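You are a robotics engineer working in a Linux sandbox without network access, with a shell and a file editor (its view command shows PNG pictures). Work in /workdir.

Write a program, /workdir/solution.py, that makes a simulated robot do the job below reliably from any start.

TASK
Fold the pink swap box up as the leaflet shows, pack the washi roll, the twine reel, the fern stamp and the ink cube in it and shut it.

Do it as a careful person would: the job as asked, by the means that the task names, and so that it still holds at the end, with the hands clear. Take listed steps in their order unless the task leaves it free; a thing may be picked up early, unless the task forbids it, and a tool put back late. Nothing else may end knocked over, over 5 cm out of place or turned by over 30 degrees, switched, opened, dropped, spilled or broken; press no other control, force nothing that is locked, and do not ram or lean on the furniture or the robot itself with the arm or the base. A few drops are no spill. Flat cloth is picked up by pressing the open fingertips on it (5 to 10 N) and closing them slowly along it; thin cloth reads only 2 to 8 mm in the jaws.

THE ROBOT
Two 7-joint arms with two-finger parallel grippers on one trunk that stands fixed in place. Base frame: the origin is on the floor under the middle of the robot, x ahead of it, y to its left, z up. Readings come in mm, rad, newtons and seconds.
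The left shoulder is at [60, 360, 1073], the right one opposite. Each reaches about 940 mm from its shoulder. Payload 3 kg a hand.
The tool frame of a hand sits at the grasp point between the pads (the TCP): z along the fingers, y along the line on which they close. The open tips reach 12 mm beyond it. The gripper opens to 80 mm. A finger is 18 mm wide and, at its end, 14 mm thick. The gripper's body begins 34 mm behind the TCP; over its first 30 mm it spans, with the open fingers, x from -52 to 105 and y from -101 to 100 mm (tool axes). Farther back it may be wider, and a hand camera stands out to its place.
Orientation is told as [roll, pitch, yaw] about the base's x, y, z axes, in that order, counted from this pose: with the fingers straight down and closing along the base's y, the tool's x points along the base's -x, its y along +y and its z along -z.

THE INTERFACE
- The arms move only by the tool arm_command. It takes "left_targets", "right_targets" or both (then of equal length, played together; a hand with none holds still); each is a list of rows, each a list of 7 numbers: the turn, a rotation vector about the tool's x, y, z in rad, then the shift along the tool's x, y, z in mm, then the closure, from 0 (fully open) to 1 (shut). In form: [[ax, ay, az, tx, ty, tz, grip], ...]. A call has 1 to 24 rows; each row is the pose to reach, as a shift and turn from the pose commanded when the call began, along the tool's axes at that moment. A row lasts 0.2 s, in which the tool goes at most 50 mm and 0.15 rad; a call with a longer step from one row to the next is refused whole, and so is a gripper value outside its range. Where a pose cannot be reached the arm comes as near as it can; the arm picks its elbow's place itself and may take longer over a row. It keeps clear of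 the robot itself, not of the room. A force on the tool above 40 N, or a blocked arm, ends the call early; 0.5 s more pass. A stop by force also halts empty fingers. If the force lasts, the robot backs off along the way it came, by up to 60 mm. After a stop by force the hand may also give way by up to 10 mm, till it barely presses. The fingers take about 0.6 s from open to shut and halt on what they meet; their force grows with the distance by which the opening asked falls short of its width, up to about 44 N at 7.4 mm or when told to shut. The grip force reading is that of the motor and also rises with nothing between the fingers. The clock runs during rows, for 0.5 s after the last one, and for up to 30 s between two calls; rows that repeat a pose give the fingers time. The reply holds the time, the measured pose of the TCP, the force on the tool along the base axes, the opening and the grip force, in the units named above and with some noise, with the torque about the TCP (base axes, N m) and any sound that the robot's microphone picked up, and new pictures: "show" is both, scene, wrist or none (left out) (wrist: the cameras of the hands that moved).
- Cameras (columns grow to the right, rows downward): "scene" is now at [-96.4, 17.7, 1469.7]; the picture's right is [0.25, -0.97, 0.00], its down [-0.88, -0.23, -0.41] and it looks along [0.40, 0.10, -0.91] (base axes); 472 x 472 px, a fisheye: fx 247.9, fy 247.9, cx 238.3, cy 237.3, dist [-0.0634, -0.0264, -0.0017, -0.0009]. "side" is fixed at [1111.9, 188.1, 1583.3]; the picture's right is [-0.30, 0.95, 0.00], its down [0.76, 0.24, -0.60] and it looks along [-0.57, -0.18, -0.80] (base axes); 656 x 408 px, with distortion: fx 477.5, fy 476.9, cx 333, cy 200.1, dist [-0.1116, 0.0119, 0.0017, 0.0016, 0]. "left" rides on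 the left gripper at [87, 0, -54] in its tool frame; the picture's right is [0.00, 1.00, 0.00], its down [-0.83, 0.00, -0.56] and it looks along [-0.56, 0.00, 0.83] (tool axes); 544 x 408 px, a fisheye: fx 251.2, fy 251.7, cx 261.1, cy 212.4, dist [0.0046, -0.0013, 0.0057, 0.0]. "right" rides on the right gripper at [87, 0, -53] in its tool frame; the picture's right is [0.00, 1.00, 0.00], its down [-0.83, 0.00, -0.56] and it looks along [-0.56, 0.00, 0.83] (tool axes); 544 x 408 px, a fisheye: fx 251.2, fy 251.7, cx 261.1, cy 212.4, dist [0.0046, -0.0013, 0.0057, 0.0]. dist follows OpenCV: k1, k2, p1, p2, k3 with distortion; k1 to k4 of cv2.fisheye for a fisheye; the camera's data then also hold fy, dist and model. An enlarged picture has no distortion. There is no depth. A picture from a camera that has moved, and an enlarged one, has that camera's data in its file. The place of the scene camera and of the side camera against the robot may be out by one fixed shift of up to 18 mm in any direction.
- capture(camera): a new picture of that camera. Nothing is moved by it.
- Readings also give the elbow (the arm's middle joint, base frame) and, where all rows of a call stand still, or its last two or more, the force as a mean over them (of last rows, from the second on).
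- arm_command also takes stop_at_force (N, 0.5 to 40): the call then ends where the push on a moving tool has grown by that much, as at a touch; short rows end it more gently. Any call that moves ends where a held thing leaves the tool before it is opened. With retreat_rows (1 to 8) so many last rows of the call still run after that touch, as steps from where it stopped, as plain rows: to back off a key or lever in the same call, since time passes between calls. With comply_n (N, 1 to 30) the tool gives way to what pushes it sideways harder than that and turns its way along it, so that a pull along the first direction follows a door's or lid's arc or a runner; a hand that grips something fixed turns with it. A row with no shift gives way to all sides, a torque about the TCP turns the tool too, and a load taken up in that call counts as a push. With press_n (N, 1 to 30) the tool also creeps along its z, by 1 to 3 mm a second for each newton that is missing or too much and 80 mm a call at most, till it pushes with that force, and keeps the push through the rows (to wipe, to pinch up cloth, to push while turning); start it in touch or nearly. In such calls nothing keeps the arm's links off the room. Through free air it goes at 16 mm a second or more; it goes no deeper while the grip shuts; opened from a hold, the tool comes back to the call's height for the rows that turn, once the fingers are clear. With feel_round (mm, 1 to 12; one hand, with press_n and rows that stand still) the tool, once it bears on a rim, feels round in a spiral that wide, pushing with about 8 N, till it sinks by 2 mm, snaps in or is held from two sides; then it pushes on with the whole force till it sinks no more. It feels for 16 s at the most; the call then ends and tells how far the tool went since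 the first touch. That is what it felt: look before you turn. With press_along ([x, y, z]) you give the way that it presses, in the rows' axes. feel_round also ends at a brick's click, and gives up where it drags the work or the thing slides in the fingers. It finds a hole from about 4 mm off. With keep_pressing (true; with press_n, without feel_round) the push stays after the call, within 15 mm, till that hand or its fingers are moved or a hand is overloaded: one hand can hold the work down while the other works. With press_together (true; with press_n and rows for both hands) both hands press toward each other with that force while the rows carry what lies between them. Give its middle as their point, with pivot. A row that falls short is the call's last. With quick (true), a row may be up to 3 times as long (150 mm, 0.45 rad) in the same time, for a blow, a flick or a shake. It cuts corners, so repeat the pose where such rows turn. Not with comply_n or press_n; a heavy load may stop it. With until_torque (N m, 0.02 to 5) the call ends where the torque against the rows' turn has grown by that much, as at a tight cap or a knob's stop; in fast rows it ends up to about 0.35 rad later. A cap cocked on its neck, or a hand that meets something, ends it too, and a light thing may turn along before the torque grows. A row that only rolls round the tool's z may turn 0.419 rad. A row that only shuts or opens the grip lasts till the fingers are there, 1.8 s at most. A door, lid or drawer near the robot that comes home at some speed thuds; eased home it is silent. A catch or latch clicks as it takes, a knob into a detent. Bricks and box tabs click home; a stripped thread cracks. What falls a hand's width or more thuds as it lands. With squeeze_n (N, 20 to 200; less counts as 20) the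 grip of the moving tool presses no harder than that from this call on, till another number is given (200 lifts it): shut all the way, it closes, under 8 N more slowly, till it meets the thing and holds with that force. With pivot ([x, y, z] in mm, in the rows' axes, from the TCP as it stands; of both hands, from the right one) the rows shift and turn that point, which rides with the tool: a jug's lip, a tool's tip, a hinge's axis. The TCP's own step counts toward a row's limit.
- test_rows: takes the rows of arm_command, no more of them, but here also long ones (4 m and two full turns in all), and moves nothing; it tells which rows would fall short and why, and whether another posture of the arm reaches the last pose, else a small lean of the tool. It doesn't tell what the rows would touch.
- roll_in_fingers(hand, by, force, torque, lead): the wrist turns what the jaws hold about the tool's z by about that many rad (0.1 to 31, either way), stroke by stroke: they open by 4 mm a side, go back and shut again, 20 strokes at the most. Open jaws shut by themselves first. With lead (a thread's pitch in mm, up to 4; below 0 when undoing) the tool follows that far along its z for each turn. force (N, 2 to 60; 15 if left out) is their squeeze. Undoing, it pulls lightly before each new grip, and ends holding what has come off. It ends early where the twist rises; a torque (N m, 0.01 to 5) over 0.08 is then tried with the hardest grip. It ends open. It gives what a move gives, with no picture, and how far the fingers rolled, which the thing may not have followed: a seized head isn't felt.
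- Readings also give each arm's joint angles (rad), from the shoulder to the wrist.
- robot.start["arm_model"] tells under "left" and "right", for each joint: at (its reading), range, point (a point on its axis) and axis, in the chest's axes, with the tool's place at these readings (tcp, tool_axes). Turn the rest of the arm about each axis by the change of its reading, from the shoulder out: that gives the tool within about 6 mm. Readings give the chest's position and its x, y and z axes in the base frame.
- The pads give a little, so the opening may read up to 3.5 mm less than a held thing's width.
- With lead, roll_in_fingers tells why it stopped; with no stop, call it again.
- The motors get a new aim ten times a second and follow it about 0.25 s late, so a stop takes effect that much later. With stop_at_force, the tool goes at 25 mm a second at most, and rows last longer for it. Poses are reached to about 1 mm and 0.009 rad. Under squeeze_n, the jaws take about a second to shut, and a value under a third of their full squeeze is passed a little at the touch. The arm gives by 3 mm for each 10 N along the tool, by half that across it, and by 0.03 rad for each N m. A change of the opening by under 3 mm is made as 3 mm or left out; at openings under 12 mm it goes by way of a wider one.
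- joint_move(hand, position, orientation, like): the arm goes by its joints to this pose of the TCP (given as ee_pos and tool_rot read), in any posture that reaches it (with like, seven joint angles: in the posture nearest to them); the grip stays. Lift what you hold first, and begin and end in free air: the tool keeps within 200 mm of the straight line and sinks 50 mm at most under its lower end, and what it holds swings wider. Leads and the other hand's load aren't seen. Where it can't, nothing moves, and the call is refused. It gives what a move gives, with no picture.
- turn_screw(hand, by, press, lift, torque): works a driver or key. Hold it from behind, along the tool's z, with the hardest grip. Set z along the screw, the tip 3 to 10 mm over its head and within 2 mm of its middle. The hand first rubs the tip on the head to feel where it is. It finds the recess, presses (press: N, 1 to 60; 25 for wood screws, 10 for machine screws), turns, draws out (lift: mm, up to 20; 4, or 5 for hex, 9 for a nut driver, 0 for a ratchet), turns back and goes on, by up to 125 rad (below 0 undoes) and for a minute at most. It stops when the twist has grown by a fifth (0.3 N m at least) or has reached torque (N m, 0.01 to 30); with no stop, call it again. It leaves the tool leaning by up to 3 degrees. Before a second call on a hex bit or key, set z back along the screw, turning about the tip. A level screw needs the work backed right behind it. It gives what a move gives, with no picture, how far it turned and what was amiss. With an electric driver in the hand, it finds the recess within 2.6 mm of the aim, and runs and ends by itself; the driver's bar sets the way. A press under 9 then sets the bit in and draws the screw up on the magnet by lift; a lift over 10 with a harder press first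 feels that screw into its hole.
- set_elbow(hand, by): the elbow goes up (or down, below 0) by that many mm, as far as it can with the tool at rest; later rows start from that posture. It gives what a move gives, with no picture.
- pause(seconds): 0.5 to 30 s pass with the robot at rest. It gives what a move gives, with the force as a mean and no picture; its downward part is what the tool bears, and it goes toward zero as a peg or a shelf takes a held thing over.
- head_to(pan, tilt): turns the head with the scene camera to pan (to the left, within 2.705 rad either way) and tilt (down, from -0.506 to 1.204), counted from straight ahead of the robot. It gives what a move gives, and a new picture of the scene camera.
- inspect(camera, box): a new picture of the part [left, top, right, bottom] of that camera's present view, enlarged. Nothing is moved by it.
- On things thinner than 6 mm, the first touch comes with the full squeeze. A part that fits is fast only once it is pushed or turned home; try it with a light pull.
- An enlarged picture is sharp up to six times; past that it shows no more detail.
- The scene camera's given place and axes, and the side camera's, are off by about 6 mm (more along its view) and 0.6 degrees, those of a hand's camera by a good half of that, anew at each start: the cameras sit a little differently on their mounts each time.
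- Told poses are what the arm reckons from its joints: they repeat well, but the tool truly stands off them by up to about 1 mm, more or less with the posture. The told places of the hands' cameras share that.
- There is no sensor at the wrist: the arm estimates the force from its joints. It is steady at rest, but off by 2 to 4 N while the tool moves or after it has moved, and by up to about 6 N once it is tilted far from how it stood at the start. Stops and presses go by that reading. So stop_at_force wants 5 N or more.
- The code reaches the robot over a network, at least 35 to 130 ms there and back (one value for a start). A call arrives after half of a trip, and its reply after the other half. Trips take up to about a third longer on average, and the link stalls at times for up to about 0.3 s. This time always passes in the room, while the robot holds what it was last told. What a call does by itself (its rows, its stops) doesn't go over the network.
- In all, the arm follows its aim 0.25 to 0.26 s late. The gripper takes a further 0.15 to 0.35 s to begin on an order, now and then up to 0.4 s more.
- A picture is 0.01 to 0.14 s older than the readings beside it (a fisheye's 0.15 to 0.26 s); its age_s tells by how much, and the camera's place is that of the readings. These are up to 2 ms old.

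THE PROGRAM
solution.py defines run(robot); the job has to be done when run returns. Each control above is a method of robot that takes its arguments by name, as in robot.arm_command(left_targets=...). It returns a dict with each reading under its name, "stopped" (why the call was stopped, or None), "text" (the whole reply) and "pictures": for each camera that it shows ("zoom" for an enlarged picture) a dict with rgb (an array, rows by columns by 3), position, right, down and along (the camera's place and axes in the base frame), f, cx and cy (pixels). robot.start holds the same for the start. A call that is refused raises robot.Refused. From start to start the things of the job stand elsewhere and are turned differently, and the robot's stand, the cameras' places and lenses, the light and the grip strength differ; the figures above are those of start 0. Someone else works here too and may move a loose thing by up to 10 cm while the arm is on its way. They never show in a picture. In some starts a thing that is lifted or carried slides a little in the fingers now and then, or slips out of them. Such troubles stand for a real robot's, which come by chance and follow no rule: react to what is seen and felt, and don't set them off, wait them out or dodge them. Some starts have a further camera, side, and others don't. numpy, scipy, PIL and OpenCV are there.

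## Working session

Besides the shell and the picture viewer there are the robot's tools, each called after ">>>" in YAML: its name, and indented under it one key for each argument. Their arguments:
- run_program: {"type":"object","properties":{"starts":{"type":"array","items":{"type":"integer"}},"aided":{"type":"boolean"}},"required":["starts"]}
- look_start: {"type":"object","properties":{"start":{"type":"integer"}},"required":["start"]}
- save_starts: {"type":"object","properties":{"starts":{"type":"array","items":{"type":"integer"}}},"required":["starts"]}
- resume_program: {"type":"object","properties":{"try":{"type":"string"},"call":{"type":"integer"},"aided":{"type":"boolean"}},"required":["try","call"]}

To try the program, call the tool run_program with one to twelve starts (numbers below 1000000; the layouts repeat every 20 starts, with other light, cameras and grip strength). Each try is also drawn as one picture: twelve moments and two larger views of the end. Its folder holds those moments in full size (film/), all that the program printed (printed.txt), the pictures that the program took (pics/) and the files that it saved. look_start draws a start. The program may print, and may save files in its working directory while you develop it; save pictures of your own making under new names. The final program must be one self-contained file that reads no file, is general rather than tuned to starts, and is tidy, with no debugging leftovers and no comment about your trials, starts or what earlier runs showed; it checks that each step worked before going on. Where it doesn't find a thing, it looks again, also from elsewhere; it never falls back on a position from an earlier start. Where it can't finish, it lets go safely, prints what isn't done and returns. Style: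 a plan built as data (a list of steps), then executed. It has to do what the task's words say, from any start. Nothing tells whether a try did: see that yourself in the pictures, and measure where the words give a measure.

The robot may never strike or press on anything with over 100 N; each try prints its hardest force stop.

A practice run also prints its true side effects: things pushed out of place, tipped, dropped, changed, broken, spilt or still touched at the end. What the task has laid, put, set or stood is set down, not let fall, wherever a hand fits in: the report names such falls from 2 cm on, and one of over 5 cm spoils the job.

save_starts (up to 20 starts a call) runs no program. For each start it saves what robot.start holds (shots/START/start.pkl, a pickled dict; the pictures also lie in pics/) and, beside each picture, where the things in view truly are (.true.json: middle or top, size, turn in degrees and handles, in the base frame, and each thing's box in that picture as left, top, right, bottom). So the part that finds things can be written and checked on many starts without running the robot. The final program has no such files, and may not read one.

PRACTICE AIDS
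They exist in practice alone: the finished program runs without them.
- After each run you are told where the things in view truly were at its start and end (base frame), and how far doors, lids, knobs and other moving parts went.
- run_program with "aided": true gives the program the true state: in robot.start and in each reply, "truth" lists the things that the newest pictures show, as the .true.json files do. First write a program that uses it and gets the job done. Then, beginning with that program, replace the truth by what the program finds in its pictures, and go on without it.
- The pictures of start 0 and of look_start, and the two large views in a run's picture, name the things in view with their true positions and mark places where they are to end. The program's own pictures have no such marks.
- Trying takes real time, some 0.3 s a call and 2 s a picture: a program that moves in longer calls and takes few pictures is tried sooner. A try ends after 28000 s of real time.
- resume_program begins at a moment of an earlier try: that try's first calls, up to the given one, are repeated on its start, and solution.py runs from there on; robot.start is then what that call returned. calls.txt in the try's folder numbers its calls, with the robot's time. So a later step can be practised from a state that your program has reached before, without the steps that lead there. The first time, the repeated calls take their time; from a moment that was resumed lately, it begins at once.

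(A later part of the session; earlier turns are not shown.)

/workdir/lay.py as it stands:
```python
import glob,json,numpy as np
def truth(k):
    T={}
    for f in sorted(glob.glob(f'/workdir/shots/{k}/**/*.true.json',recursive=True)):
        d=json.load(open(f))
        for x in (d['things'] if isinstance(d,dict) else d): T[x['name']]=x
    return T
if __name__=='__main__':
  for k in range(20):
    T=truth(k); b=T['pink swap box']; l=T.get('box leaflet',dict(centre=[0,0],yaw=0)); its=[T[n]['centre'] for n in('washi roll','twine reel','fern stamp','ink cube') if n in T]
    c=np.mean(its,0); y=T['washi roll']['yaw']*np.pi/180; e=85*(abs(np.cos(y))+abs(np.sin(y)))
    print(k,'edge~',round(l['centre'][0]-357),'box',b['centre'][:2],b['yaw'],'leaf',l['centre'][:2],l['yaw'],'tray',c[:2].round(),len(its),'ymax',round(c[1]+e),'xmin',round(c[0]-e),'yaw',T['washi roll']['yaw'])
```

```bash
cd /workdir; cat src/5_job.py
```

```text
# ---------------------------------------------------------------------------------------------- the job

CRUISE = 150                                # fingertips this high over the table clear the open box
OVERHANG = 40                               # the box's middle stands this far behind the table's edge
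SHORTEST_REACH, BLANK_LANE, BOX_LANE = 480, 170, 60


class Job:
    """What is known of the scene, and moves that are given in the box frame."""

    def __init__(self, robot):
        self.arms = Arms(robot)
        self.sight = Sight(robot)
        self.drag_gain = 1.1
        self.packed = set()
        self.attempt = 0

    @property
    def angle(self):
        return self.sight.angles

    def pose(self, point, axes, by=TIP, width=None, place=None):
        """The pose that puts the tool's point `by` at a point of the box frame."""
        x, y, yaw = self.sight.place if place is None else place
        frame = turn(z=yaw)
        return Pose(vec(x, y, self.sight.table) + frame @ (vec(*point) - axes @ by), frame @ axes, width)

    def go(self, hand, point, axes, by=TIP, width=None, **options):
        return self.arms.go(hand, self.pose(point, axes, by, width), **options)

    def fly(self, hand, point, axes, by=TIP, width=None, height=CRUISE):
        self.arms.fly(hand, self.pose(point, axes, by, width), self.sight.table + height)

    def rise(self, hand, height=CRUISE):
        self.arms.rise(hand, self.sight.table + height)

    def press(self, hand, point, axes, newtons, width, by=TIP, keep=True):
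        """Comes down on the card at a point and pins it there."""
        point = vec(*point)
        self.fly(hand, point + 55 * UP, axes, by, width)
        self.go(hand, point + 6 * UP, axes, by, step=15)
        self.go(hand, point - 5 * UP, axes, by, step=2, stop_at_force=6)
        self.arms.bear(hand, newtons, keep)
        if abs(self.arms.measured(hand).position[2] - self.pose(point, axes, by).position[2]) > 6:
            raise Trouble('the card is not where the hand was to hold it')

    def stand_back(self):
        """Takes the hands to where their cameras see the whole box, one from each end."""
        inward = max(0.0, SHORTEST_REACH - self.sight.place[0])
        for hand in HANDS:
            self.rise(hand)
        self.fly('right', (0, -160, CRUISE + 10), attitude(90), width=FULL_OPENING)
        self.fly('left', (inward, 240, CRUISE + 10), attitude(-90), width=FULL_OPENING)

    def look(self, loose):
        """Finds the box anew, and the angles of the creases that may have moved."""
        self.stand_back()
        self.sight.find_box([self.sight.view(hand) for hand in HANDS], loose)

    def let_go(self):
        """Frees both hands from whatever they were at."""
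        self.arms.carrying = False
        for hand in HANDS:
            try:
                self.arms.settle(hand)
                if 4 < self.arms.opening(hand) < 50:
                    self.arms.jaws(hand, self.arms.opening(hand) + 10, squeeze_n=200)
                self.rise(hand)
            except Trouble as trouble:
                print(f'The {hand} hand could not rise: {trouble}')

    def station(self, name):
        """Where on the table the box has to stand for a part of the work, as x, y and yaw."""
        clear = self.sight.tray_end
        y = max(clear + 205, BLANK_LANE) if name in ('blank', 'ears') else max(clear + 100, BOX_LANE)
        edge = self.sight.edge_at(y)
        x = {'blank': edge + OVERHANG, 'ears': max(edge + OVERHANG, SHORTEST_REACH),
             'lid': edge + OVERHANG + 2, 'goods': np.clip(520, edge + 85, edge + 150)}[name]
        return vec(x, y, self.sight.edge_yaw)

    def stands_at(self, name):
        return bool(np.all(abs(self.sight.place - self.station(name)) < (5, 14, 2.5)))

    def within_reach(self, name):
        return self.sight.place[0] > min(self.station(name)[0], SHORTEST_REACH) - 15

    def overhangs(self, name):
        return bool(np.all(abs(self.sight.place - self.station(name)) < (9, 25, 4)))

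    def back_is_creased(self):
        return self.angle['back wall'] + self.angle['lid'] > 6

    def holds(self, item):
        return item.name in self.packed


def survey(job):
    """Finds the blank, the table and the tray, and trues both hand cameras on the blank."""
    job.sight.spot_blank()
    views = []
    shots = {'left': (((0, 60, 190), attitude(0)), ((0, 120, 190), attitude(-180, 0, 0)),
                      ((0, 240, 160), attitude(-90))),
             'right': (((0, -40, 190), attitude(0)), ((-40, -40, 190), attitude(180, -15, 0)),
                       ((0, -160, 160), attitude(90)))}
    job.fly('right', (-60, -300, 200), attitude(45), width=FULL_OPENING, height=200)
    for hand in HANDS:
        for point, axes in shots[hand]:
            job.fly(hand, point, axes, width=FULL_OPENING)
            views.append(job.sight.view(hand))
    job.sight.calibrate(views)
    job.fly('right', (-30, -300, 190), attitude(0))
    job.sight.find_tray(job.sight.view('right'))


def drag_blank(job, station):
    """Slides the blank under the open fingertips of the left hand."""
    before, goal = job.sight.place.copy(), job.station(station)
    way = goal - before
    if way[0] < -60:
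        way[0] += 15                        # a long way toward the table's edge ends short of it
    length = np.hypot(*way[:2])
    asked = way * job.drag_gain + vec(*way[:2] / max(length, 3), np.clip(way[2], -1.2, 1.2))
    job.press('left', (10, 10, CARD), attitude(0), 10, FULL_OPENING, keep=False)
    moved = job.arms.aim['left'].turned(turn(z=asked[2]), vec(*before[:2], 0))
    job.arms.go('left', moved._replace(position=moved.position + vec(*asked[:2], 0)), step=6, swing=1.7)
    job.drag_gain = 1.2


def grip_front_wall(job):
    job.fly('right', (0, FRONT_MIDDLE, 70), attitude(180), width=30)
    if not job.go('right', (0, FRONT_MIDDLE, 24), attitude(180), stop_at_force=10):
        raise Trouble('the fingers did not pass the front wall')
    job.arms.jaws('right', 0, squeeze_n=30)
    if not 6 < job.arms.opening('right') < 14:
        raise Trouble('the front wall is not in the jaws')


def free_front_wall(job):
    job.arms.jaws('right', 28, squeeze_n=200)
    job.rise('right')


def move_box(job, station):
    """Slides the box by its front wall."""
    goal = job.station(station)
    grip_front_wall(job)
    job.arms.go('right', job.pose((0, FRONT_MIDDLE, 24), attitude(180), place=goal), step=15, swing=3, dwell=1)
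    job.sight.place = goal
    free_front_wall(job)


def against(hinge, outward, angle, reach, axes):
    """Where the shut fingers' tip stands while they bear on a flap's outside, reach from its crease."""
    outward = vec(*outward, 0)
    normal = outward * sin(angle) - UP * cos(angle)
    inward = -normal @ axes
    corner = np.tanh(inward / 0.1) * (FINGER_WIDTH / 2 - 1, FINGER_THICKNESS - 1, 0) - UP + inward
    along = np.cross(outward, UP)
    offset = axes @ corner
    offset -= offset @ along * along
    return vec(*hinge) + reach * (outward * cos(angle) + UP * sin(angle)) + normal * CARD / 2 - offset


class Flap(NamedTuple):
    """A flat flap that one hand folds over with its shut fingers while the other pins the card."""
    hand: str
    hinge: tuple                            # the point of the crease where the fingers work
    outward: tuple
    width: float
    attitudes: tuple                        # of the hand, at the start and with the flap laid over
    fold_to: float                          # past its goal, since card springs back
    seconds: float
    holder: tuple                           # point, attitude and opening of the other hand
    rock: float = 0.0                       # tilt over the table's edge that lifts it; 0 where it overhangs


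LID_HOLDER = ((-23, 193, 7), (42, -22.3, -20.1), 76)
FLAPS = {
    'far side': Flap('left', (FLOOR_X, 62), (1, 0), SIDE_WIDTH, ((0, 25, 0), (0, 25, 0)), 156, 12,
                     ((-25, -50, 6), (90, 0, -20), 76), rock=10),
    'near side': Flap('right', (-FLOOR_X, -56), (-1, 0), SIDE_WIDTH, ((180, -30, 0), (180, -30, 0)), 156, 12,
                      ((30, 32, 5), (-180, 18, 0), 68)),
    'far wing': Flap('left', (LID_X, 235), (1, 0), WING_WIDTH, ((-14, 25, 10), (-14, 25, 10)), 112, 0.5,
                     LID_HOLDER, rock=10),
    'tuck': Flap('left', (43, 268), (0, 1), TUCK_WIDTH, ((-100, 0, 23), (-100, 0, 23)), 172, 12,
                 LID_HOLDER, rock=13),
    'near wing': Flap('right', (-LID_X, 184), (-1, 0), WING_WIDTH, ((153, -28, -8), (152, -44, -8)), 112, 0.5,
                      ((16, 195, 6), (-158, 22.3, 9), 76)),
}


def fold_flap(job, name):
    """Gets the fingers under a flap, folds it past its goal and holds it there for a while."""
    flap, arms = FLAPS[name], job.arms
    hand, holder = flap.hand, HANDS[flap.hand == 'left']
    hinge, outward, start = (*flap.hinge, CARD / 2), vec(*flap.outward, 0), attitude(*flap.attitudes[0])

    def on_flap(angle):
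        first, last = np.array(flap.attitudes)
        axes = attitude(*first + (last - first) * np.interp(angle, (60, 150), (0, 1)))
        reach = flap.width * np.interp(angle, (0, 60, 130), (0.86, 0.79, 0.74))
        return job.pose(against(hinge, flap.outward, angle, reach, axes), axes)

    under = against(hinge, flap.outward, 0, flap.width - 5, start)
    lowest = abs(start[2, :2]) @ (FINGER_WIDTH / 2, FINGER_THICKNESS)
    under[2] = lowest + 1.5 if flap.rock else under[2] - 16
    outside = under + 20 * outward
    job.fly(hand, (*(outside + 25 * outward)[:2], CRUISE), start, width=0)
    point, lean, width = flap.holder
    job.press(holder, point, attitude(*lean), 10 if flap.rock else 22, width, keep=not flap.rock)
    job.go(hand, outside + 45 * UP, start)
    job.go(hand, outside, start, step=20)
    if flap.rock:
        level, y = arms.aim[holder], arms.aim[holder].position[1]
        tilt = turn(*turn(z=job.sight.edge_yaw) @ (0, -flap.rock, 0))
        arms.go(holder, level.turned(tilt, vec(job.sight.edge_at(y), y, job.sight.table)), swing=2.3, dwell=2)
    job.go(hand, under, start, step=10)
    if flap.rock:
        arms.go(holder, level, swing=1.7, dwell=2)
        arms.bear(holder, 22)
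    top = flap.fold_to + 6 * job.attempt
    arms.go(hand, *map(on_flap, span(30 if flap.rock else 0, top, 10)), step=6, dwell=2)
    arms.pause(flap.seconds + 5 * job.attempt)
    arms.go(hand, *map(on_flap, span(top, 0.35 * top, 20)), step=15)
    job.go(hand, vec(*hinge) + (flap.width + 45) * outward + 45 * UP, start, step=20)
    job.rise(hand)
    job.rise(holder)
    if name == 'near wing':
        job.go(hand, (-140, -20, CRUISE), attitude(130))


def fold_ears(job, end):
    """Swings the two ears of one end inward with the inside of an open finger."""
    sy, hand, holder, yaw, hold_y = (-1, 'right', 'left', 90, 95) if end == 'front' else (1, 'left', 'right', -90, -102)
    width, axes = 40, attitude(yaw)

    def on_ear(sx, angle):
        reach = np.interp(angle, (0, 60, 90, 90.1, 150), (43, 39, 43, 30, 32))
        x, y = vec(80, EAR_Y) + reach * vec(-sin(angle), cos(angle)) + CARD / 2 * vec(cos(angle), sin(angle))
        pad = x - (FINGER_THICKNESS if angle > 90 else 0)
        return vec(sx * (pad - width / 2), sy * (y + FINGER_WIDTH / 2), 6)

    job.press(holder, (12, hold_y, CARD), attitude(-yaw), 20, 60)
    for side, sx in (('far', 1), ('near', -1)):
        if job.angle[f'{side} {end} ear'] > 76:
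            continue
        start = on_ear(sx, 0) + (sx * 14, 0, 0)
        job.fly(hand, start + 60 * UP, axes, width=width, height=66)
        job.go(hand, start, axes, step=25)
        angles = (*span(0, 120, 15), 130, 140 + 4 * job.attempt)
        job.arms.go(hand, *(job.pose(on_ear(sx, a), axes) for a in angles), step=8, dwell=1)
        job.arms.pause(6 + 5 * job.attempt)
        job.arms.go(hand, *(job.pose(on_ear(sx, a), axes) for a in (130, 110, 95, 80)))
        job.rise(hand, 66)


def square_sides(job):
    """Nudges the sides upright again after their ears have pulled them outward."""
    width, axes = 50, attitude(-90)
    job.press('right', (12, -102, CARD), attitude(90), 15, 60)
    for sx in (-1, 1):
        away, home = sx * (98 - width / 2), sx * (FLOOR_X + 0.4 - job.attempt * 2 - width / 2)
        job.fly('left', (away, 45, 22), axes, width=width, height=66)
        job.go('left', (home, 45, 22), axes, step=6, dwell=2)
        job.go('left', (away - sx * 8, 45, 22), axes, step=6)


def on_strip(roll, reach, wall=90.0):
    """The y and z of a point on the outside of the inner wall, and its normal, while it is rolled over."""
    lean = wall - 90
    top = vec(-FLOOR_Y - 43 * cos(wall), CARD / 2 + 43 * sin(wall))
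    normal = vec(-cos(lean + roll), sin(lean + roll))
    point = (top + WALL_TOP * vec(sin(lean + roll / 2), cos(lean + roll / 2))
             + reach * vec(sin(lean + roll), cos(lean + roll)))
    return point + normal * CARD / 2, normal


def raise_front_wall(job):
    """Lifts the front strip from beyond the table's edge, stands it up and creases its top inward."""
    axes, corner, arms = attitude(90, 0, -25), (-7, 0, 11), job.arms
    end = job.pose((0, -170, 0), axes, by=(0, 0, 0)).position
    x = job.sight.edge_at(end[1]) - end[0] - 25

    def lifting(angle):
        edge = vec(-FLOOR_Y - 90 * cos(angle), CARD / 2 + 90 * sin(angle)) + 12 * vec(sin(25), -cos(25))
        return job.pose((np.interp(angle, (40, 75), (x, -35)), *edge), axes, corner)

    def rolling(roll, reach, wall=90):
        return job.pose((-35, *on_strip(roll, reach, wall)[0]), axes, corner)

    job.fly('right', (x, -186, 60), axes, corner, width=0)
    job.press('left', (20, 45, CARD), attitude(-90), 20, 60)
    job.go('right', (x, -184, -15), axes, corner, step=25)
    job.go('right', (x, -167, -15), axes, corner, step=10)
    arms.go('right', *map(lifting, span(0, 60, 10)), rolling(0, 36, 75), rolling(0, 36), step=8)
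    arms.go('right', *(rolling(r, np.interp(r, (30, 60, 90), (38, 34, 28))) for r in span(15, 90, 15)), step=6)
    arms.pause(5)
    arms.go('right', rolling(60, 34), job.pose((-35, -80, 85), axes, corner),
            job.pose((-35, -130, 100), axes, corner), step=10)


def lock_front_wall(job):
    """Rolls the inner wall down between the jaws and pushes its tabs into their slots."""
    arms, down, outside = job.arms, attitude(180), -FLOOR_Y - CARD / 2

    def rolling(roll, outer, lean, reach=28, wall=90):
        """The inner finger leads the strip; the outer one stands at y = outer."""
        point, normal = on_strip(roll, reach, wall)
        closing = vec(cos(lean), -sin(lean))
        if normal @ closing < 0:
            point = point - 12 * closing
        width = (point[0] - outer) / cos(lean)
        return job.pose((0, *point), attitude(180, 0, lean), (0, -width / 2, 12), width)

    job.fly('right', (0, -160, 100), attitude(180, 0, -20), width=48)
    job.press('left', (12, 100, 5), attitude(-90, 0, 15), 15, 60)
    stages = ((50, -175, -20, 30, 40), (55, -145, -20, 30, 60), (65, -120, -20, 30, 80), (75, -104, -20, 30, 88),
              (85, -84, -20), (90, outside, -20), (105, outside, -18), (120, outside, -15),
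              (135, outside, -10, 31), (150, outside, -5, 34))
    arms.go('right', rolling(*stages[0]), step=10)
    for pair in zip(stages[::2], stages[1::2]):
        arms.go('right', *(rolling(*stage) for stage in pair), step=4, swing=2.9, dwell=2)
    arms.heard = ''
    for width, z in ((21, 20), (18, 20.5), (15, 21), (12, 22), (8, 22)):
        job.go('right', (0, outside + max(width, 9) / 2, z), down, width=width, step=2, dwell=3)
    for z in span(19, 7, 2):
        job.go('right', (0, FRONT_MIDDLE, z), down, step=2, dwell=2)
        if arms.heard.count('click') >= 2 or arms.force('right')[2] > 28:
            break
    job.go('right', (0, FRONT_MIDDLE, 21), down, step=3)
    arms.jaws('right', 40)
    job.rise('right', 70)
    if 'click' in arms.heard:
        seat_front_wall(job)
    job.go('right', (-20, -170, 100), attitude(150))


def seat_front_wall(job):
    """Presses the top of the rolled wall level."""
    job.go('right', (0, -63, 70), attitude(180), width=0, dwell=3)
    job.go('right', (0, -63, 50), attitude(180))
    for z in (42, 38, 35, 32):
        job.go('right', (0, -63, z), attitude(180), step=3, dwell=2)
        if job.arms.force('right')[2] > 24:
            break
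    job.go('right', (0, -63, 70), attitude(180), step=10, dwell=1)
    job.arms.settle('right')


def behind_lid(job, back, lid, reach, x=0.0, by=TIP):
    """The left hand's pose for pushing on the outside of the lid, with back wall and lid at these angles."""
    axes = attitude(-90, 0, np.interp(back, (0, 45), (25, 40)))
    hinge = (x, FLOOR_Y + WALL * cos(back), CARD / 2 + WALL * sin(back))
    return job.pose(against(hinge, (0, 1), back + lid, reach, axes), axes, by)


def raise_back_wall(job):
    """Stands the back wall up by the lid, then lays the lid back so that its flaps can be folded."""
    arms, start = job.arms, attitude(-90, 0, 25)
    job.fly('left', (0, 330, 60), start, width=0)
    grip_front_wall(job)
    level = arms.aim['right']
    toe = job.pose((0, -FLOOR_Y - 1, 0), start, by=(0, 0, 0)).position
    arms.go('right', level.turned(turn(*turn(z=job.sight.place[2]) @ (8, 0, 0)), toe), swing=1.7, dwell=1)
    job.go('left', (0, 330, 7), start)
    job.go('left', (0, 299, 7), start, step=10)
    arms.go('right', level, swing=1.7, dwell=1)
    rising = [behind_lid(job, a, 0, np.interp(a, (0, 20, 50), (167, 165, 130))) for a in (5, *span(10, 90, 10))]
    rising += [behind_lid(job, 90, a, 130) for a in (10, 18, 25)]
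    arms.go('left', *rising, step=14, dwell=2)
    arms.pause(4)
    arms.go('left', *rising[:3:-1], behind_lid(job, 32, 0, 130), job.pose((0, 330, 130), attitude(-90, 0, 40)), step=20)

    def inside(angle):
        point = (0, FLOOR_Y + 150 * cos(angle) - 12 * sin(angle), 6 + 150 * sin(angle))
        return job.pose(point, attitude(-90, 0, np.interp(angle, (0, 50), (10, 0))))

    job.go('left', (0, 310, 225), attitude(-90, 0, 6))
    job.go('left', (0, 150, 225), attitude(-90))
    arms.go('left', *map(inside, (62, 50, 40, 30, 20, 10, 0)), step=14, dwell=2)
    arms.go('left', *map(inside, (10, 20, 30, 40)), step=20)
    free_front_wall(job)


def pack(job, item):
    """Takes an item from where it stands and sets it down in its corner of the box."""
    arms, hand, grip_height = job.arms, 'right', 9
    spot, yaw = job.sight.find_item(job, item)
    hold = Pose(spot.foot + (grip_height + TIP[2]) * UP, attitude(yaw), item.width + 16)
    arms.fly(hand, hold.raised(item.height + 15), job.sight.table + 100)
    if not arms.go(hand, hold, stop_at_force=8):
        raise Trouble(f'the fingers met something above the {item.name}')
    arms.jaws(hand, 0, squeeze_n=20)
    if abs(arms.opening(hand) - item.width + 1) > 4:
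        raise Trouble(f'the {item.name} is not in the jaws')
    arms.carrying = True
    slot_yaw = wrap(item.slot_yaw, 100, 180) if item.is_round else wrap(item.slot_yaw, yaw, 180)
    goal = job.pose((*item.slot, CARD + grip_height), attitude(slot_yaw))
    arms.go(hand, hold._replace(width=0).raised(RIM + 10), step=20)
    arms.go(hand, goal.raised(RIM + 10), step=30, dwell=1)
    arms.settle(hand)
    arms.go(hand, goal.raised(-4), stop_at_force=6)
    arms.carrying = False
    arms.jaws(hand, item.width + 6)
    arms.go(hand, goal.raised(RIM + 20), step=15, squeeze_n=200)
    job.packed.add(item.name)


def on_lid(lid, reach, off):
    """The y and z of a point reach from the lid's crease and off its outside, with the back wall up."""
    return vec(FLOOR_Y - reach * sin(lid) + off * cos(lid), CARD / 2 + WALL + reach * cos(lid) + off * sin(lid))


def guide_wings_in(job):
    """Brings the lid over, squeezes both wings inward and lowers them between the sides."""
    arms, inner, near = job.arms, 19.0, attitude(33, -30, -10)
    one_finger = (0, -(FULL_OPENING + FINGER_THICKNESS) / 2, 12)
    x = inner - FINGER_THICKNESS / 2

    def astride(lid, width, roll=24, lean=5):
        """One left finger holds the lid's ridge down, the other stands outside the far wing."""
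        point = on_lid(lid, LID_LENGTH, 0) + (2, 1.6)
        return job.pose((inner, *point), attitude(-90, roll, lean), (0, -width / 2, 12), width)

    def beside(lid, out):
        """The right fingers stand outside the near wing."""
        corner = (*np.sign(near[0, :2]) * (FINGER_WIDTH / 2, FINGER_THICKNESS), 12)
        return job.pose((-out, *on_lid(lid, 116, -19)), near, corner, 0)

    back, lid = job.angle['back wall'], job.angle['lid']
    end = FLOOR_Y + WALL * cos(back) + LID_LENGTH * cos(back + lid)
    job.fly('left', (x, end + 40, 60), attitude(-90, 0, 25), one_finger, FULL_OPENING)
    job.press('right', (0, FRONT_MIDDLE - 1, RIM), attitude(90, 0, -30), 15, 56, by=(8, 0, 12))
    job.go('left', (x, end + 40, 7), attitude(-90, 0, 25), one_finger)
    job.go('left', (x, end + 6, 7), attitude(-90, 0, 25), one_finger, step=10)
    way = [(a, 0, np.interp(a, (5, 50), (139, 130))) for a in (5, *span(10, 90, 10))]
    way += [(90, 10, 130), (90, 20, 132), (90, 30, 134), (90, 38, 136)]
    arms.go('left', *(behind_lid(job, *w, x, one_finger) for w in way), step=12, dwell=2)
    arms.go('left', astride(41, 80, 0, 38), astride(41, 80, 0, 15), astride(41, 80), step=6, dwell=1)
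    job.rise('right', 62)
    job.go('right', (0, -120, 70), attitude(90, 0, -30))
    job.go('right', (-110, -110, 110), attitude(52, -20, -15), width=0)
    arms.go('right', beside(41, 115), dwell=1)
    arms.settle('right')
    arms.go('right', beside(41, 92))
    for width, out in ((68, 80), (52, 64)):
        arms.move({'left': [astride(41, width)], 'right': [beside(41, out)]}, step=3, dwell=3)
    for angles in ((44, 47), (50, 53), (56, 59, 62)):
        arms.move({'left': [astride(a, 52) for a in angles], 'right': [beside(a, 64) for a in angles]},
                  step=4, dwell=2)
        if arms.force('left')[2] > 12:
            break
    arms.move({'left': [astride(angles[-1], 72)], 'right': [beside(angles[-1], 92)]}, step=5, dwell=2)
    job.go('right', (-120, -130, CRUISE), attitude(50, -10, -10))
    job.rise('left')


def shut_lid(job):
    """Lowers the lid with the left hand while the right one leads the tuck in behind the front wall."""
    arms, guide, corner = job.arms, attitude(90, 0, -38), (-FINGER_WIDTH / 2, 0, 12)

    def cupping(lid):
        """One finger stands behind the back wall, the other lies on the lid."""
        behind = vec(FLOOR_Y + CARD / 2 + 0.5, 33)
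        points = np.array([on_lid(lid, reach, CARD / 2) for reach in span(30, 100, 0.1)])
        y, z = behind - points[np.argmin(abs(np.linalg.norm(points - behind, axis=1) - FULL_OPENING))]
        return job.pose((0, *behind), attitude(0, 0, np.degrees(np.arctan2(-z, y))),
                        (0, FULL_OPENING / 2, 12), FULL_OPENING)

    def leading(lid):
        reach, slope = np.interp(lid, (68, 80), (18, 8)), 90 + lid + 98
        point = on_lid(lid, LID_LENGTH, 0) + reach * vec(cos(slope), sin(slope))
        return job.pose((0, *point + CARD / 2 * vec(sin(slope), -cos(slope))), guide, corner)

    now = job.angle['lid']
    first = cupping(now - 4)
    behind = turn(z=job.sight.place[2]) @ (0, 12, 0)
    if now < 80:
        job.fly('right', (0, -115, 70), guide, corner, width=0)
    arms.fly('left', first._replace(position=first.position + 2 * behind + 50 * UP), job.sight.table + CRUISE)
    arms.go('left', first._replace(position=first.position + behind), first, step=8)
    if now < 80:
        now = max(now, 68)
        arms.go('left', cupping(now), step=5, dwell=1)
        job.go('right', (0, -100, 66), guide, corner)
        arms.go('right', leading(now), step=4, dwell=2)
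        angles = span(now, 81, 3)[1:]
        arms.move({'left': [cupping(a) for a in angles], 'right': [leading(a) for a in angles]}, step=2, dwell=2)
        arms.go('right', job.pose((0, -100, 75), guide, corner), job.pose((0, -150, 110), guide, corner))
    for lid in (85, 90, 94):
        arms.go('left', cupping(lid), step=3, dwell=2)
        if arms.force('left')[2] > 18:
            break
    last = arms.aim['left']
    arms.go('left', last._replace(position=last.position + behind / 2 + 8 * UP), step=5)
```

```bash
cd /workdir; cat t2.py; cat arm.py | head -120; cat fake.py | head -120
```

```text
# kinematic check of the whole plan on a layout
import sys,numpy as np,traceback
import fake as F
from lay import truth
src=''.join(open('src/'+f).read() for f in('1_head.py','2_arms.py','3_model.py'))+'\nclass Sight:\n    def __init__(s,r): pass\n'+open('src/5_job.py').read()+open('src/6_plan.py').read()
G={}; exec(compile(src,'steps_all','exec'),G); globals().update({k:v for k,v in G.items() if k[0]!='_'})
class R(F.Fake):
    class Refused(Exception): pass
    def joint_move(s,hand,like,**k):
        s.q[hand]=F.iks(hand,*s.cmd[hand],like)[0]; return s.reply()
    def arm_command(s,left_targets=None,right_targets=None,**kw):
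        T={h:t for h,t in(('left',left_targets),('right',right_targets)) if t}; c0=dict(s.cmd); worst=(999,); err=(0,); lim=(9,); leaf=(999,)
        for i in range(len(next(iter(T.values())))):
            moved=False
            for h in T:
                r=T[h][i]; p,Rm=c0[h]; new=(p+Rm@F.V(*r[3:6]),Rm@F.Rot.from_rotvec(r[:3]).as_matrix()); s.w[h]=80*(1-r[6])
                d=np.linalg.norm(new[0]-s.cmd[h][0]); a=F.Rot.from_matrix(s.cmd[h][1].T@new[1]).magnitude()
                assert d<50 and a<0.15,(d,a)
                if d<1e-6 and a<1e-6: continue
                s.cmd[h]=new; s.acc[h]+=d+300*a
                if s.acc[h]<25 and i<len(T[h])-1: continue
                s.acc[h]=0; moved=True
                s.q[h],e=F.iks(h,*s.cmd[h],s.q[h]); err=max(err,(round(e),h)); rg=F.V(*F.AM[h]['range']); m=np.minimum(s.q[h]-rg[:,0],rg[:,1]-s.q[h]); lim=min(lim,(round(float(m.min()),2),h,int(m.argmin())+1))
                for x in F.spheres(h,s.q[h],s.w[h]):
                    z=np.clip(x[2]-760,0,246); z=np.clip(z+.43*(x[0]-(s.edge+285+z*.57)),0,246); leaf=min(leaf,(round(np.hypot(s.edge+285+z*.57-x[0],x[2]-760-z)-x[3]),h,x[4]))
            if moved: worst=min(worst,F.gap(s.q['left'],s.q['right'],s.w['left'],s.w['right']))
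            s.t+=.2
        s.t+=.5
        bad=[f'gap {worst}']*(worst[0]<42)+[f'err {err}']*(err[0]>2)+[f'lim {lim}']*(lim[0]<0.04)+[f'leaf {leaf}']*(leaf[0]<25)
        if bad:
            fr=[f for f in traceback.extract_stack() if 'steps' in f.filename and f.name not in('go','move','fly','jaws','bear','rise','press')][-1]
            m=f"   {s.step}|{fr.name}:{fr.lineno} {'/'.join(T)} "+' '.join(bad)
            if m!=s.lastm: print(m); s.lastm=m
        r=s.reply()
        if kw.get('squeeze_n',200)<200: r['right_width']=s.fakew
        return r
EDGES={2:480,5:358,10:558,14:458,15:498,19:498}
for k in map(int,sys.argv[1].split(',')):
    T=truth(k); edge=T['box leaflet']['centre'][0]-357 if 'box leaflet' in T else EDGES[k]; b=T['pink swap box']
    c=np.mean([T[i.name]['centre'] for i in ITEMS],0); y=T['washi roll']['yaw']
    r=R(); r.acc={'left':0,'right':0}; r.edge=edge; r.step='survey'; r.lastm=''; job=Job(r); s=job.sight
    s.table=760.; s.edge_yaw=0; s.edge_at=lambda y:edge; s.tray_end=c[1]+85*(abs(cos(y))+abs(sin(y))); s.place=vec(*b['centre'][:2],b['yaw']); s.angles={n:0 for n in PANELS}
    for n in('spot_blank','view','calibrate','find_tray','find_box'): setattr(s,n,lambda *a:None)
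    def fi(job,item):
        t=T[item.name]; r.fakew=item.width; return Spot(vec(*t['centre'][:2],764),t['yaw']),wrap(t['yaw']+(45 if item.is_round else 0),90,90 if item.length==item.width else 180)
    s.find_item=fi
    print('LAYOUT',k,'edge',edge,'stations',[job.station(n)[:2].round().tolist() for n in('blank','ears','lid','goods')])
    only=sys.argv[2:] 
    if not only or 'survey' in only: survey(job)
    for st in PLAN:
        r.step=st.name[:22]; r.fakew=9.4
        if st.is_done(job): continue
        go=not only or any(o in st.name for o in only)
        if go:
            if only: job.stand_back()
            try: st.act(job,*st.arguments)
            except Trouble as t: print('   trouble',st.name,t)
        if st.act in(drag_blank,move_box): s.place=job.station(*st.arguments)
        if st.act is pack: job.packed.add(st.arguments[0].name)
        s.angles.update({n:(60 if n=='lid' else 90 if n in('back wall',) or 'side' in n or 'ear' in n else (lo+hi)/2) for n,(lo,hi) in st.goal.items()})
        if 'back ears in' in st.name: s.angles['far side']=70
        if 'raise the front' in st.name: s.angles['front wall']=50
        if st.act is raise_back_wall: s.angles.update({'back wall':7,'lid':6})
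        if go: job.stand_back()
    print('   time',round(r.t))
import pickle,numpy as np
from lib1 import *
AM=pickle.load(open('/workdir/shots/0/start.pkl','rb'))['arm_model']
C=V(0,0,1073.1)
def fk(h,q):
    m=AM[h]; R=np.eye(3); t=np.zeros(3); P=[];A=[]
    for i in range(7):
        p=V(*m['point'][i]); a=V(*m['axis'][i]); a/=np.linalg.norm(a)
        P.append(R@p+t+C); A.append(R@a)
        Q=Rot.from_rotvec(a*(q[i]-m['at'][i])).as_matrix()
        t=t+R@(p-Q@p); R=R@Q
    return V(*P),V(*A),R@V(*m['tcp'])+t+C,R@V(*m['tool_axes']).T
def ik(h,p,R,q,it=30,qn=None,k=0.0):
    q=V(*q); rg=V(*AM[h]['range'])
    for _ in range(it):
        P,A,x,Rx=fk(h,q); e=np.r_[(p-x)/300,Rot.from_matrix(R@Rx.T).as_rotvec()]
        J=np.r_[np.cross(A,x-P).T/300,A.T]; Ji=J.T@np.linalg.inv(J@J.T+1e-4*np.eye(6))
        d=Ji@e
        if qn is not None: d+=k*(np.eye(7)-Ji@J)@(qn-q)
        q=np.clip(q+d*min(1,0.3/(abs(d).max()+1e-9)),rg[:,0],rg[:,1])
        if qn is None and abs(e).max()<1e-4: break
    P,A,x,Rx=fk(h,q)
    return q,np.linalg.norm(p-x)+300*Rot.from_matrix(R@Rx.T).magnitude()
def hand_spheres(w=0):
    S=[]
    for y in np.linspace(-86,86,13):
        S+=[(0,y,-50,15,'body'),(0,y,-72,19,'body'),(0,y,-98,20,'body')]
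    for s in(-1,1): S+=[(0,s*(w/2+6.7),5,8,'finger'),(0,s*(w/2+12),-10,9,'finger'),(0,s*(w/2+16),-25,10,'finger')]
    S+=[(-40,y,z,13,'lbox') for y in(-6,6) for z in(-54,-74)]+[(93,0,-66,23,'cam'),(60,0,-82,8,'cam')]
    S+=[(0,0,z,45,'wrist') for z in(-150,-175,-200,-225,-250)]+[(0,60,-135,28,'knob'),(0,-60,-125,12,'knob')]
    return S
def spheres(h,q,w=0):
    P,A,x,R=fk(h,q); S=[(*(x+R@V(*s[:3])),s[3],s[4]) for s in hand_spheres(w)]
    W=P[5]; E=P[3]; j7=x-207*R[:,2]
    S+=[(*(W+A[5]*d),50,'j6') for d in(-45,-20,0,20,45)]+[(*(W+(j7-W)*.5),48,'l6')]
    back=A[4]*np.sign(A[4]@(E-W))
    S+=[(*(W+back*d+A[5]*s*o),r,'fore') for d,o,r in((50,55,35),(100,50,32),(150,45,32),(200,25,40),(250,0,58),(300,0,58)) for s in(-1,1)]
    S+=[(*(E+A[3]*d),60,'elbow') for d in(-50,0,50)]
    return S
def gap(qL,qR,wL=0,wR=0):
    a=spheres('left',qL,wL); b=spheres('right',qR,wR)
    X=V(*[s[:4] for s in a]);Y=V(*[s[:4] for s in b])
    d=np.linalg.norm(X[:,None,:3]-Y[None,:,:3],axis=2)-X[:,None,3]-Y[None,:,3]
    i,j=np.unravel_index(d.argmin(),d.shape); return round(d[i,j]),a[i][4],b[j][4]
def swivel(P):
    S=P[1];W=P[5];E=P[3]; u=(W-S)/np.linalg.norm(W-S); e=(E-S)-((E-S)@u)*u; z=V(0,0,1)-u[2]*u; z/=np.linalg.norm(z); y=np.cross(z,u)
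    return np.arctan2(e@y,e@z),u,e
def ik7(h,p,R,q,sw=0.):
    q=V(*q); rg=V(*AM[h]['range'])
    for _ in range(40):
        P,A,x,Rx=fk(h,q); e=np.r_[(p-x)/300,Rot.from_matrix(R@Rx.T).as_rotvec()]
        J=np.r_[np.cross(A,x-P).T/300,A.T]; Ji=J.T@np.linalg.inv(J@J.T+1e-5*np.eye(6)); d=Ji@e
        n=np.linalg.svd(J)[2][-1]; s0=swivel(P)[0]; ds=(swivel(fk(h,q+1e-3*n)[0])[0]-s0)/1e-3
        es=sw-s0; d+=n*np.clip(es*ds/(ds*ds+1e-3),-.2,.2)
        q=q+d*min(1,0.3/(abs(d).max()+1e-9))
        if abs(e).max()<1e-4 and abs(es)<2e-3: break
    P,A,x,Rx=fk(h,q)
    return q,np.linalg.norm(p-x)+300*Rot.from_matrix(R@Rx.T).magnitude(),np.minimum(q-rg[:,0],rg[:,1]-q).min()
def iks(h,p,R,q):
    best=None
    for sw in (4 if h=='left' else -3,12,-12,24,-24):
        r=ik7(h,p,R,q,sw*D)
        if best is None or r[2]>best[2]+.03: best=r
        if best[2]>0.03: break
    return best[:2]
def iks(h,p,R,q):
    q=V(*q); rg=V(*AM[h]['range']); sw=(4 if h=='left' else -3)*D
    def cost(q):
        m=np.minimum(q-rg[:,0],rg[:,1]-q)
        return (swivel(fk(h,q)[0])[0]-sw)**2+0.01*q[4]**2+30*(np.maximum(0,0.08-m)**2).sum()
    for it in range(14):
        P,A,x,Rx=fk(h,q); e=np.r_[(p-x)/300,Rot.from_matrix(R@Rx.T).as_rotvec()]
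        J=np.r_[np.cross(A,x-P).T/300,A.T]; d=J.T@np.linalg.solve(J@J.T+1e-3*np.eye(6),e)
        if it<4:
            n=np.linalg.svd(J)[2][-1]; g=(cost(q+1e-3*n)-cost(q-1e-3*n))/2e-3; d-=n*np.clip(g*.6,-.03,.03)
        elif abs(e).max()<3e-4: break
        q=np.clip(q+d*min(1,0.1/(abs(d).max()+1e-9)),rg[:,0],rg[:,1])
    P,A,x,Rx=fk(h,q)
    return q,np.linalg.norm(p-x)+300*Rot.from_matrix(R@Rx.T).magnitude()
from arm import *
import traceback
class Fake:
    """kinematic stand-in: reports clearances between the arms and to joint limits"""
    def __init__(s,box=(550,170),q=None,verbose=False):
        s.q=q or {h:V(*AM[h]['at']) for h in AM}; s.cmd={h:fk(h,s.q[h])[2:] for h in AM}; s.w={h:80. for h in AM}; s.t=0; s.box=box; s.verbose=verbose
        s.start=s.reply()
    def reply(s,stopped=None):
        r=dict(stopped=stopped,text='t:',t=s.t,pictures={},truth=[dict(name='pink swap box',centre=[*s.box,761],yaw=0,tilt=0)])
        for h in AM:
            p,R=s.cmd[h]; r[h+'_ee_pos']=p; r[h+'_tool_rot']=Rot.from_matrix(R@R0.T).as_euler('xyz'); r[h+'_width']=s.w[h]; r[h+'_contact_force']=[0,0,0]; r[h+'_joint angles']=s.q[h]; r[h+'_grasp_force']=0
        return r
    def arm_command(s,left_targets=None,right_targets=None,**kw):
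        T={h:t for h,t in(('left',left_targets),('right',right_targets)) if t}; c0=dict(s.cmd); worst=(999,); err=0; lim=(9,); stopped=None; low=(999,)
        for i in range(len(next(iter(T.values())))):
            moved=False
            for h in T:
                r=T[h][i]; p,R=c0[h]; new=(p+R@V(*r[3:6]),R@Rot.from_rotvec(r[:3]).as_matrix()); s.w[h]=80*(1-r[6])
                if i and np.allclose(new[0],s.cmd[h][0]) and np.allclose(new[1],s.cmd[h][1]): continue
                moved=True; s.cmd[h]=new
                s.q[h],e=iks(h,*s.cmd[h],s.q[h]); err=max(err,e); rg=V(*AM[h]['range']); m=np.minimum(s.q[h]-rg[:,0],rg[:,1]-s.q[h]); lim=min(lim,(round(float(m.min()),2),h,int(m.argmin())+1))
                for x in spheres(h,s.q[h],s.w[h]):
                    if x[4]!='finger' and x[0]+x[3]>s.box[0]-40: low=min(low,(round(x[2]-x[3]-760),h,x[4]))
                if 'stop_at_force' in kw and (s.cmd[h][0]+12*s.cmd[h][1][:,2])[2]<763.5: stopped='as much as'
            if moved: worst=min(worst,gap(s.q['left'],s.q['right'],s.w['left'],s.w['right']))
            s.t+=.2
            if stopped: break
        s.t+=.5
        bad=worst[0]<50 or err>2 or lim[0]<0.04 or low[0]<20
        if bad or s.verbose:
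            fr=[f for f in traceback.extract_stack() if 'steps' in f.filename or f.filename=='<stdin>'][-1]
            print(f"   {fr.name}:{fr.lineno}",'/'.join(T),'gap',worst,'err',round(err),'lim',lim,'low',low,*(['\n      ',np.round(s.q['left'],2),np.round(s.q['right'],2)] if s.verbose else []))
        return s.reply(stopped)
    def pause(s,seconds): s.t+=seconds; return s.reply()
    def capture(s,camera): return s.reply()
def fakebot(edge,Y=170,**k):
    b=Bot(Fake((edge+40,Y),**k)); b.zoom=lambda *a,**k:None; b.say=lambda *a,**k:None; b.frame(); return b
```

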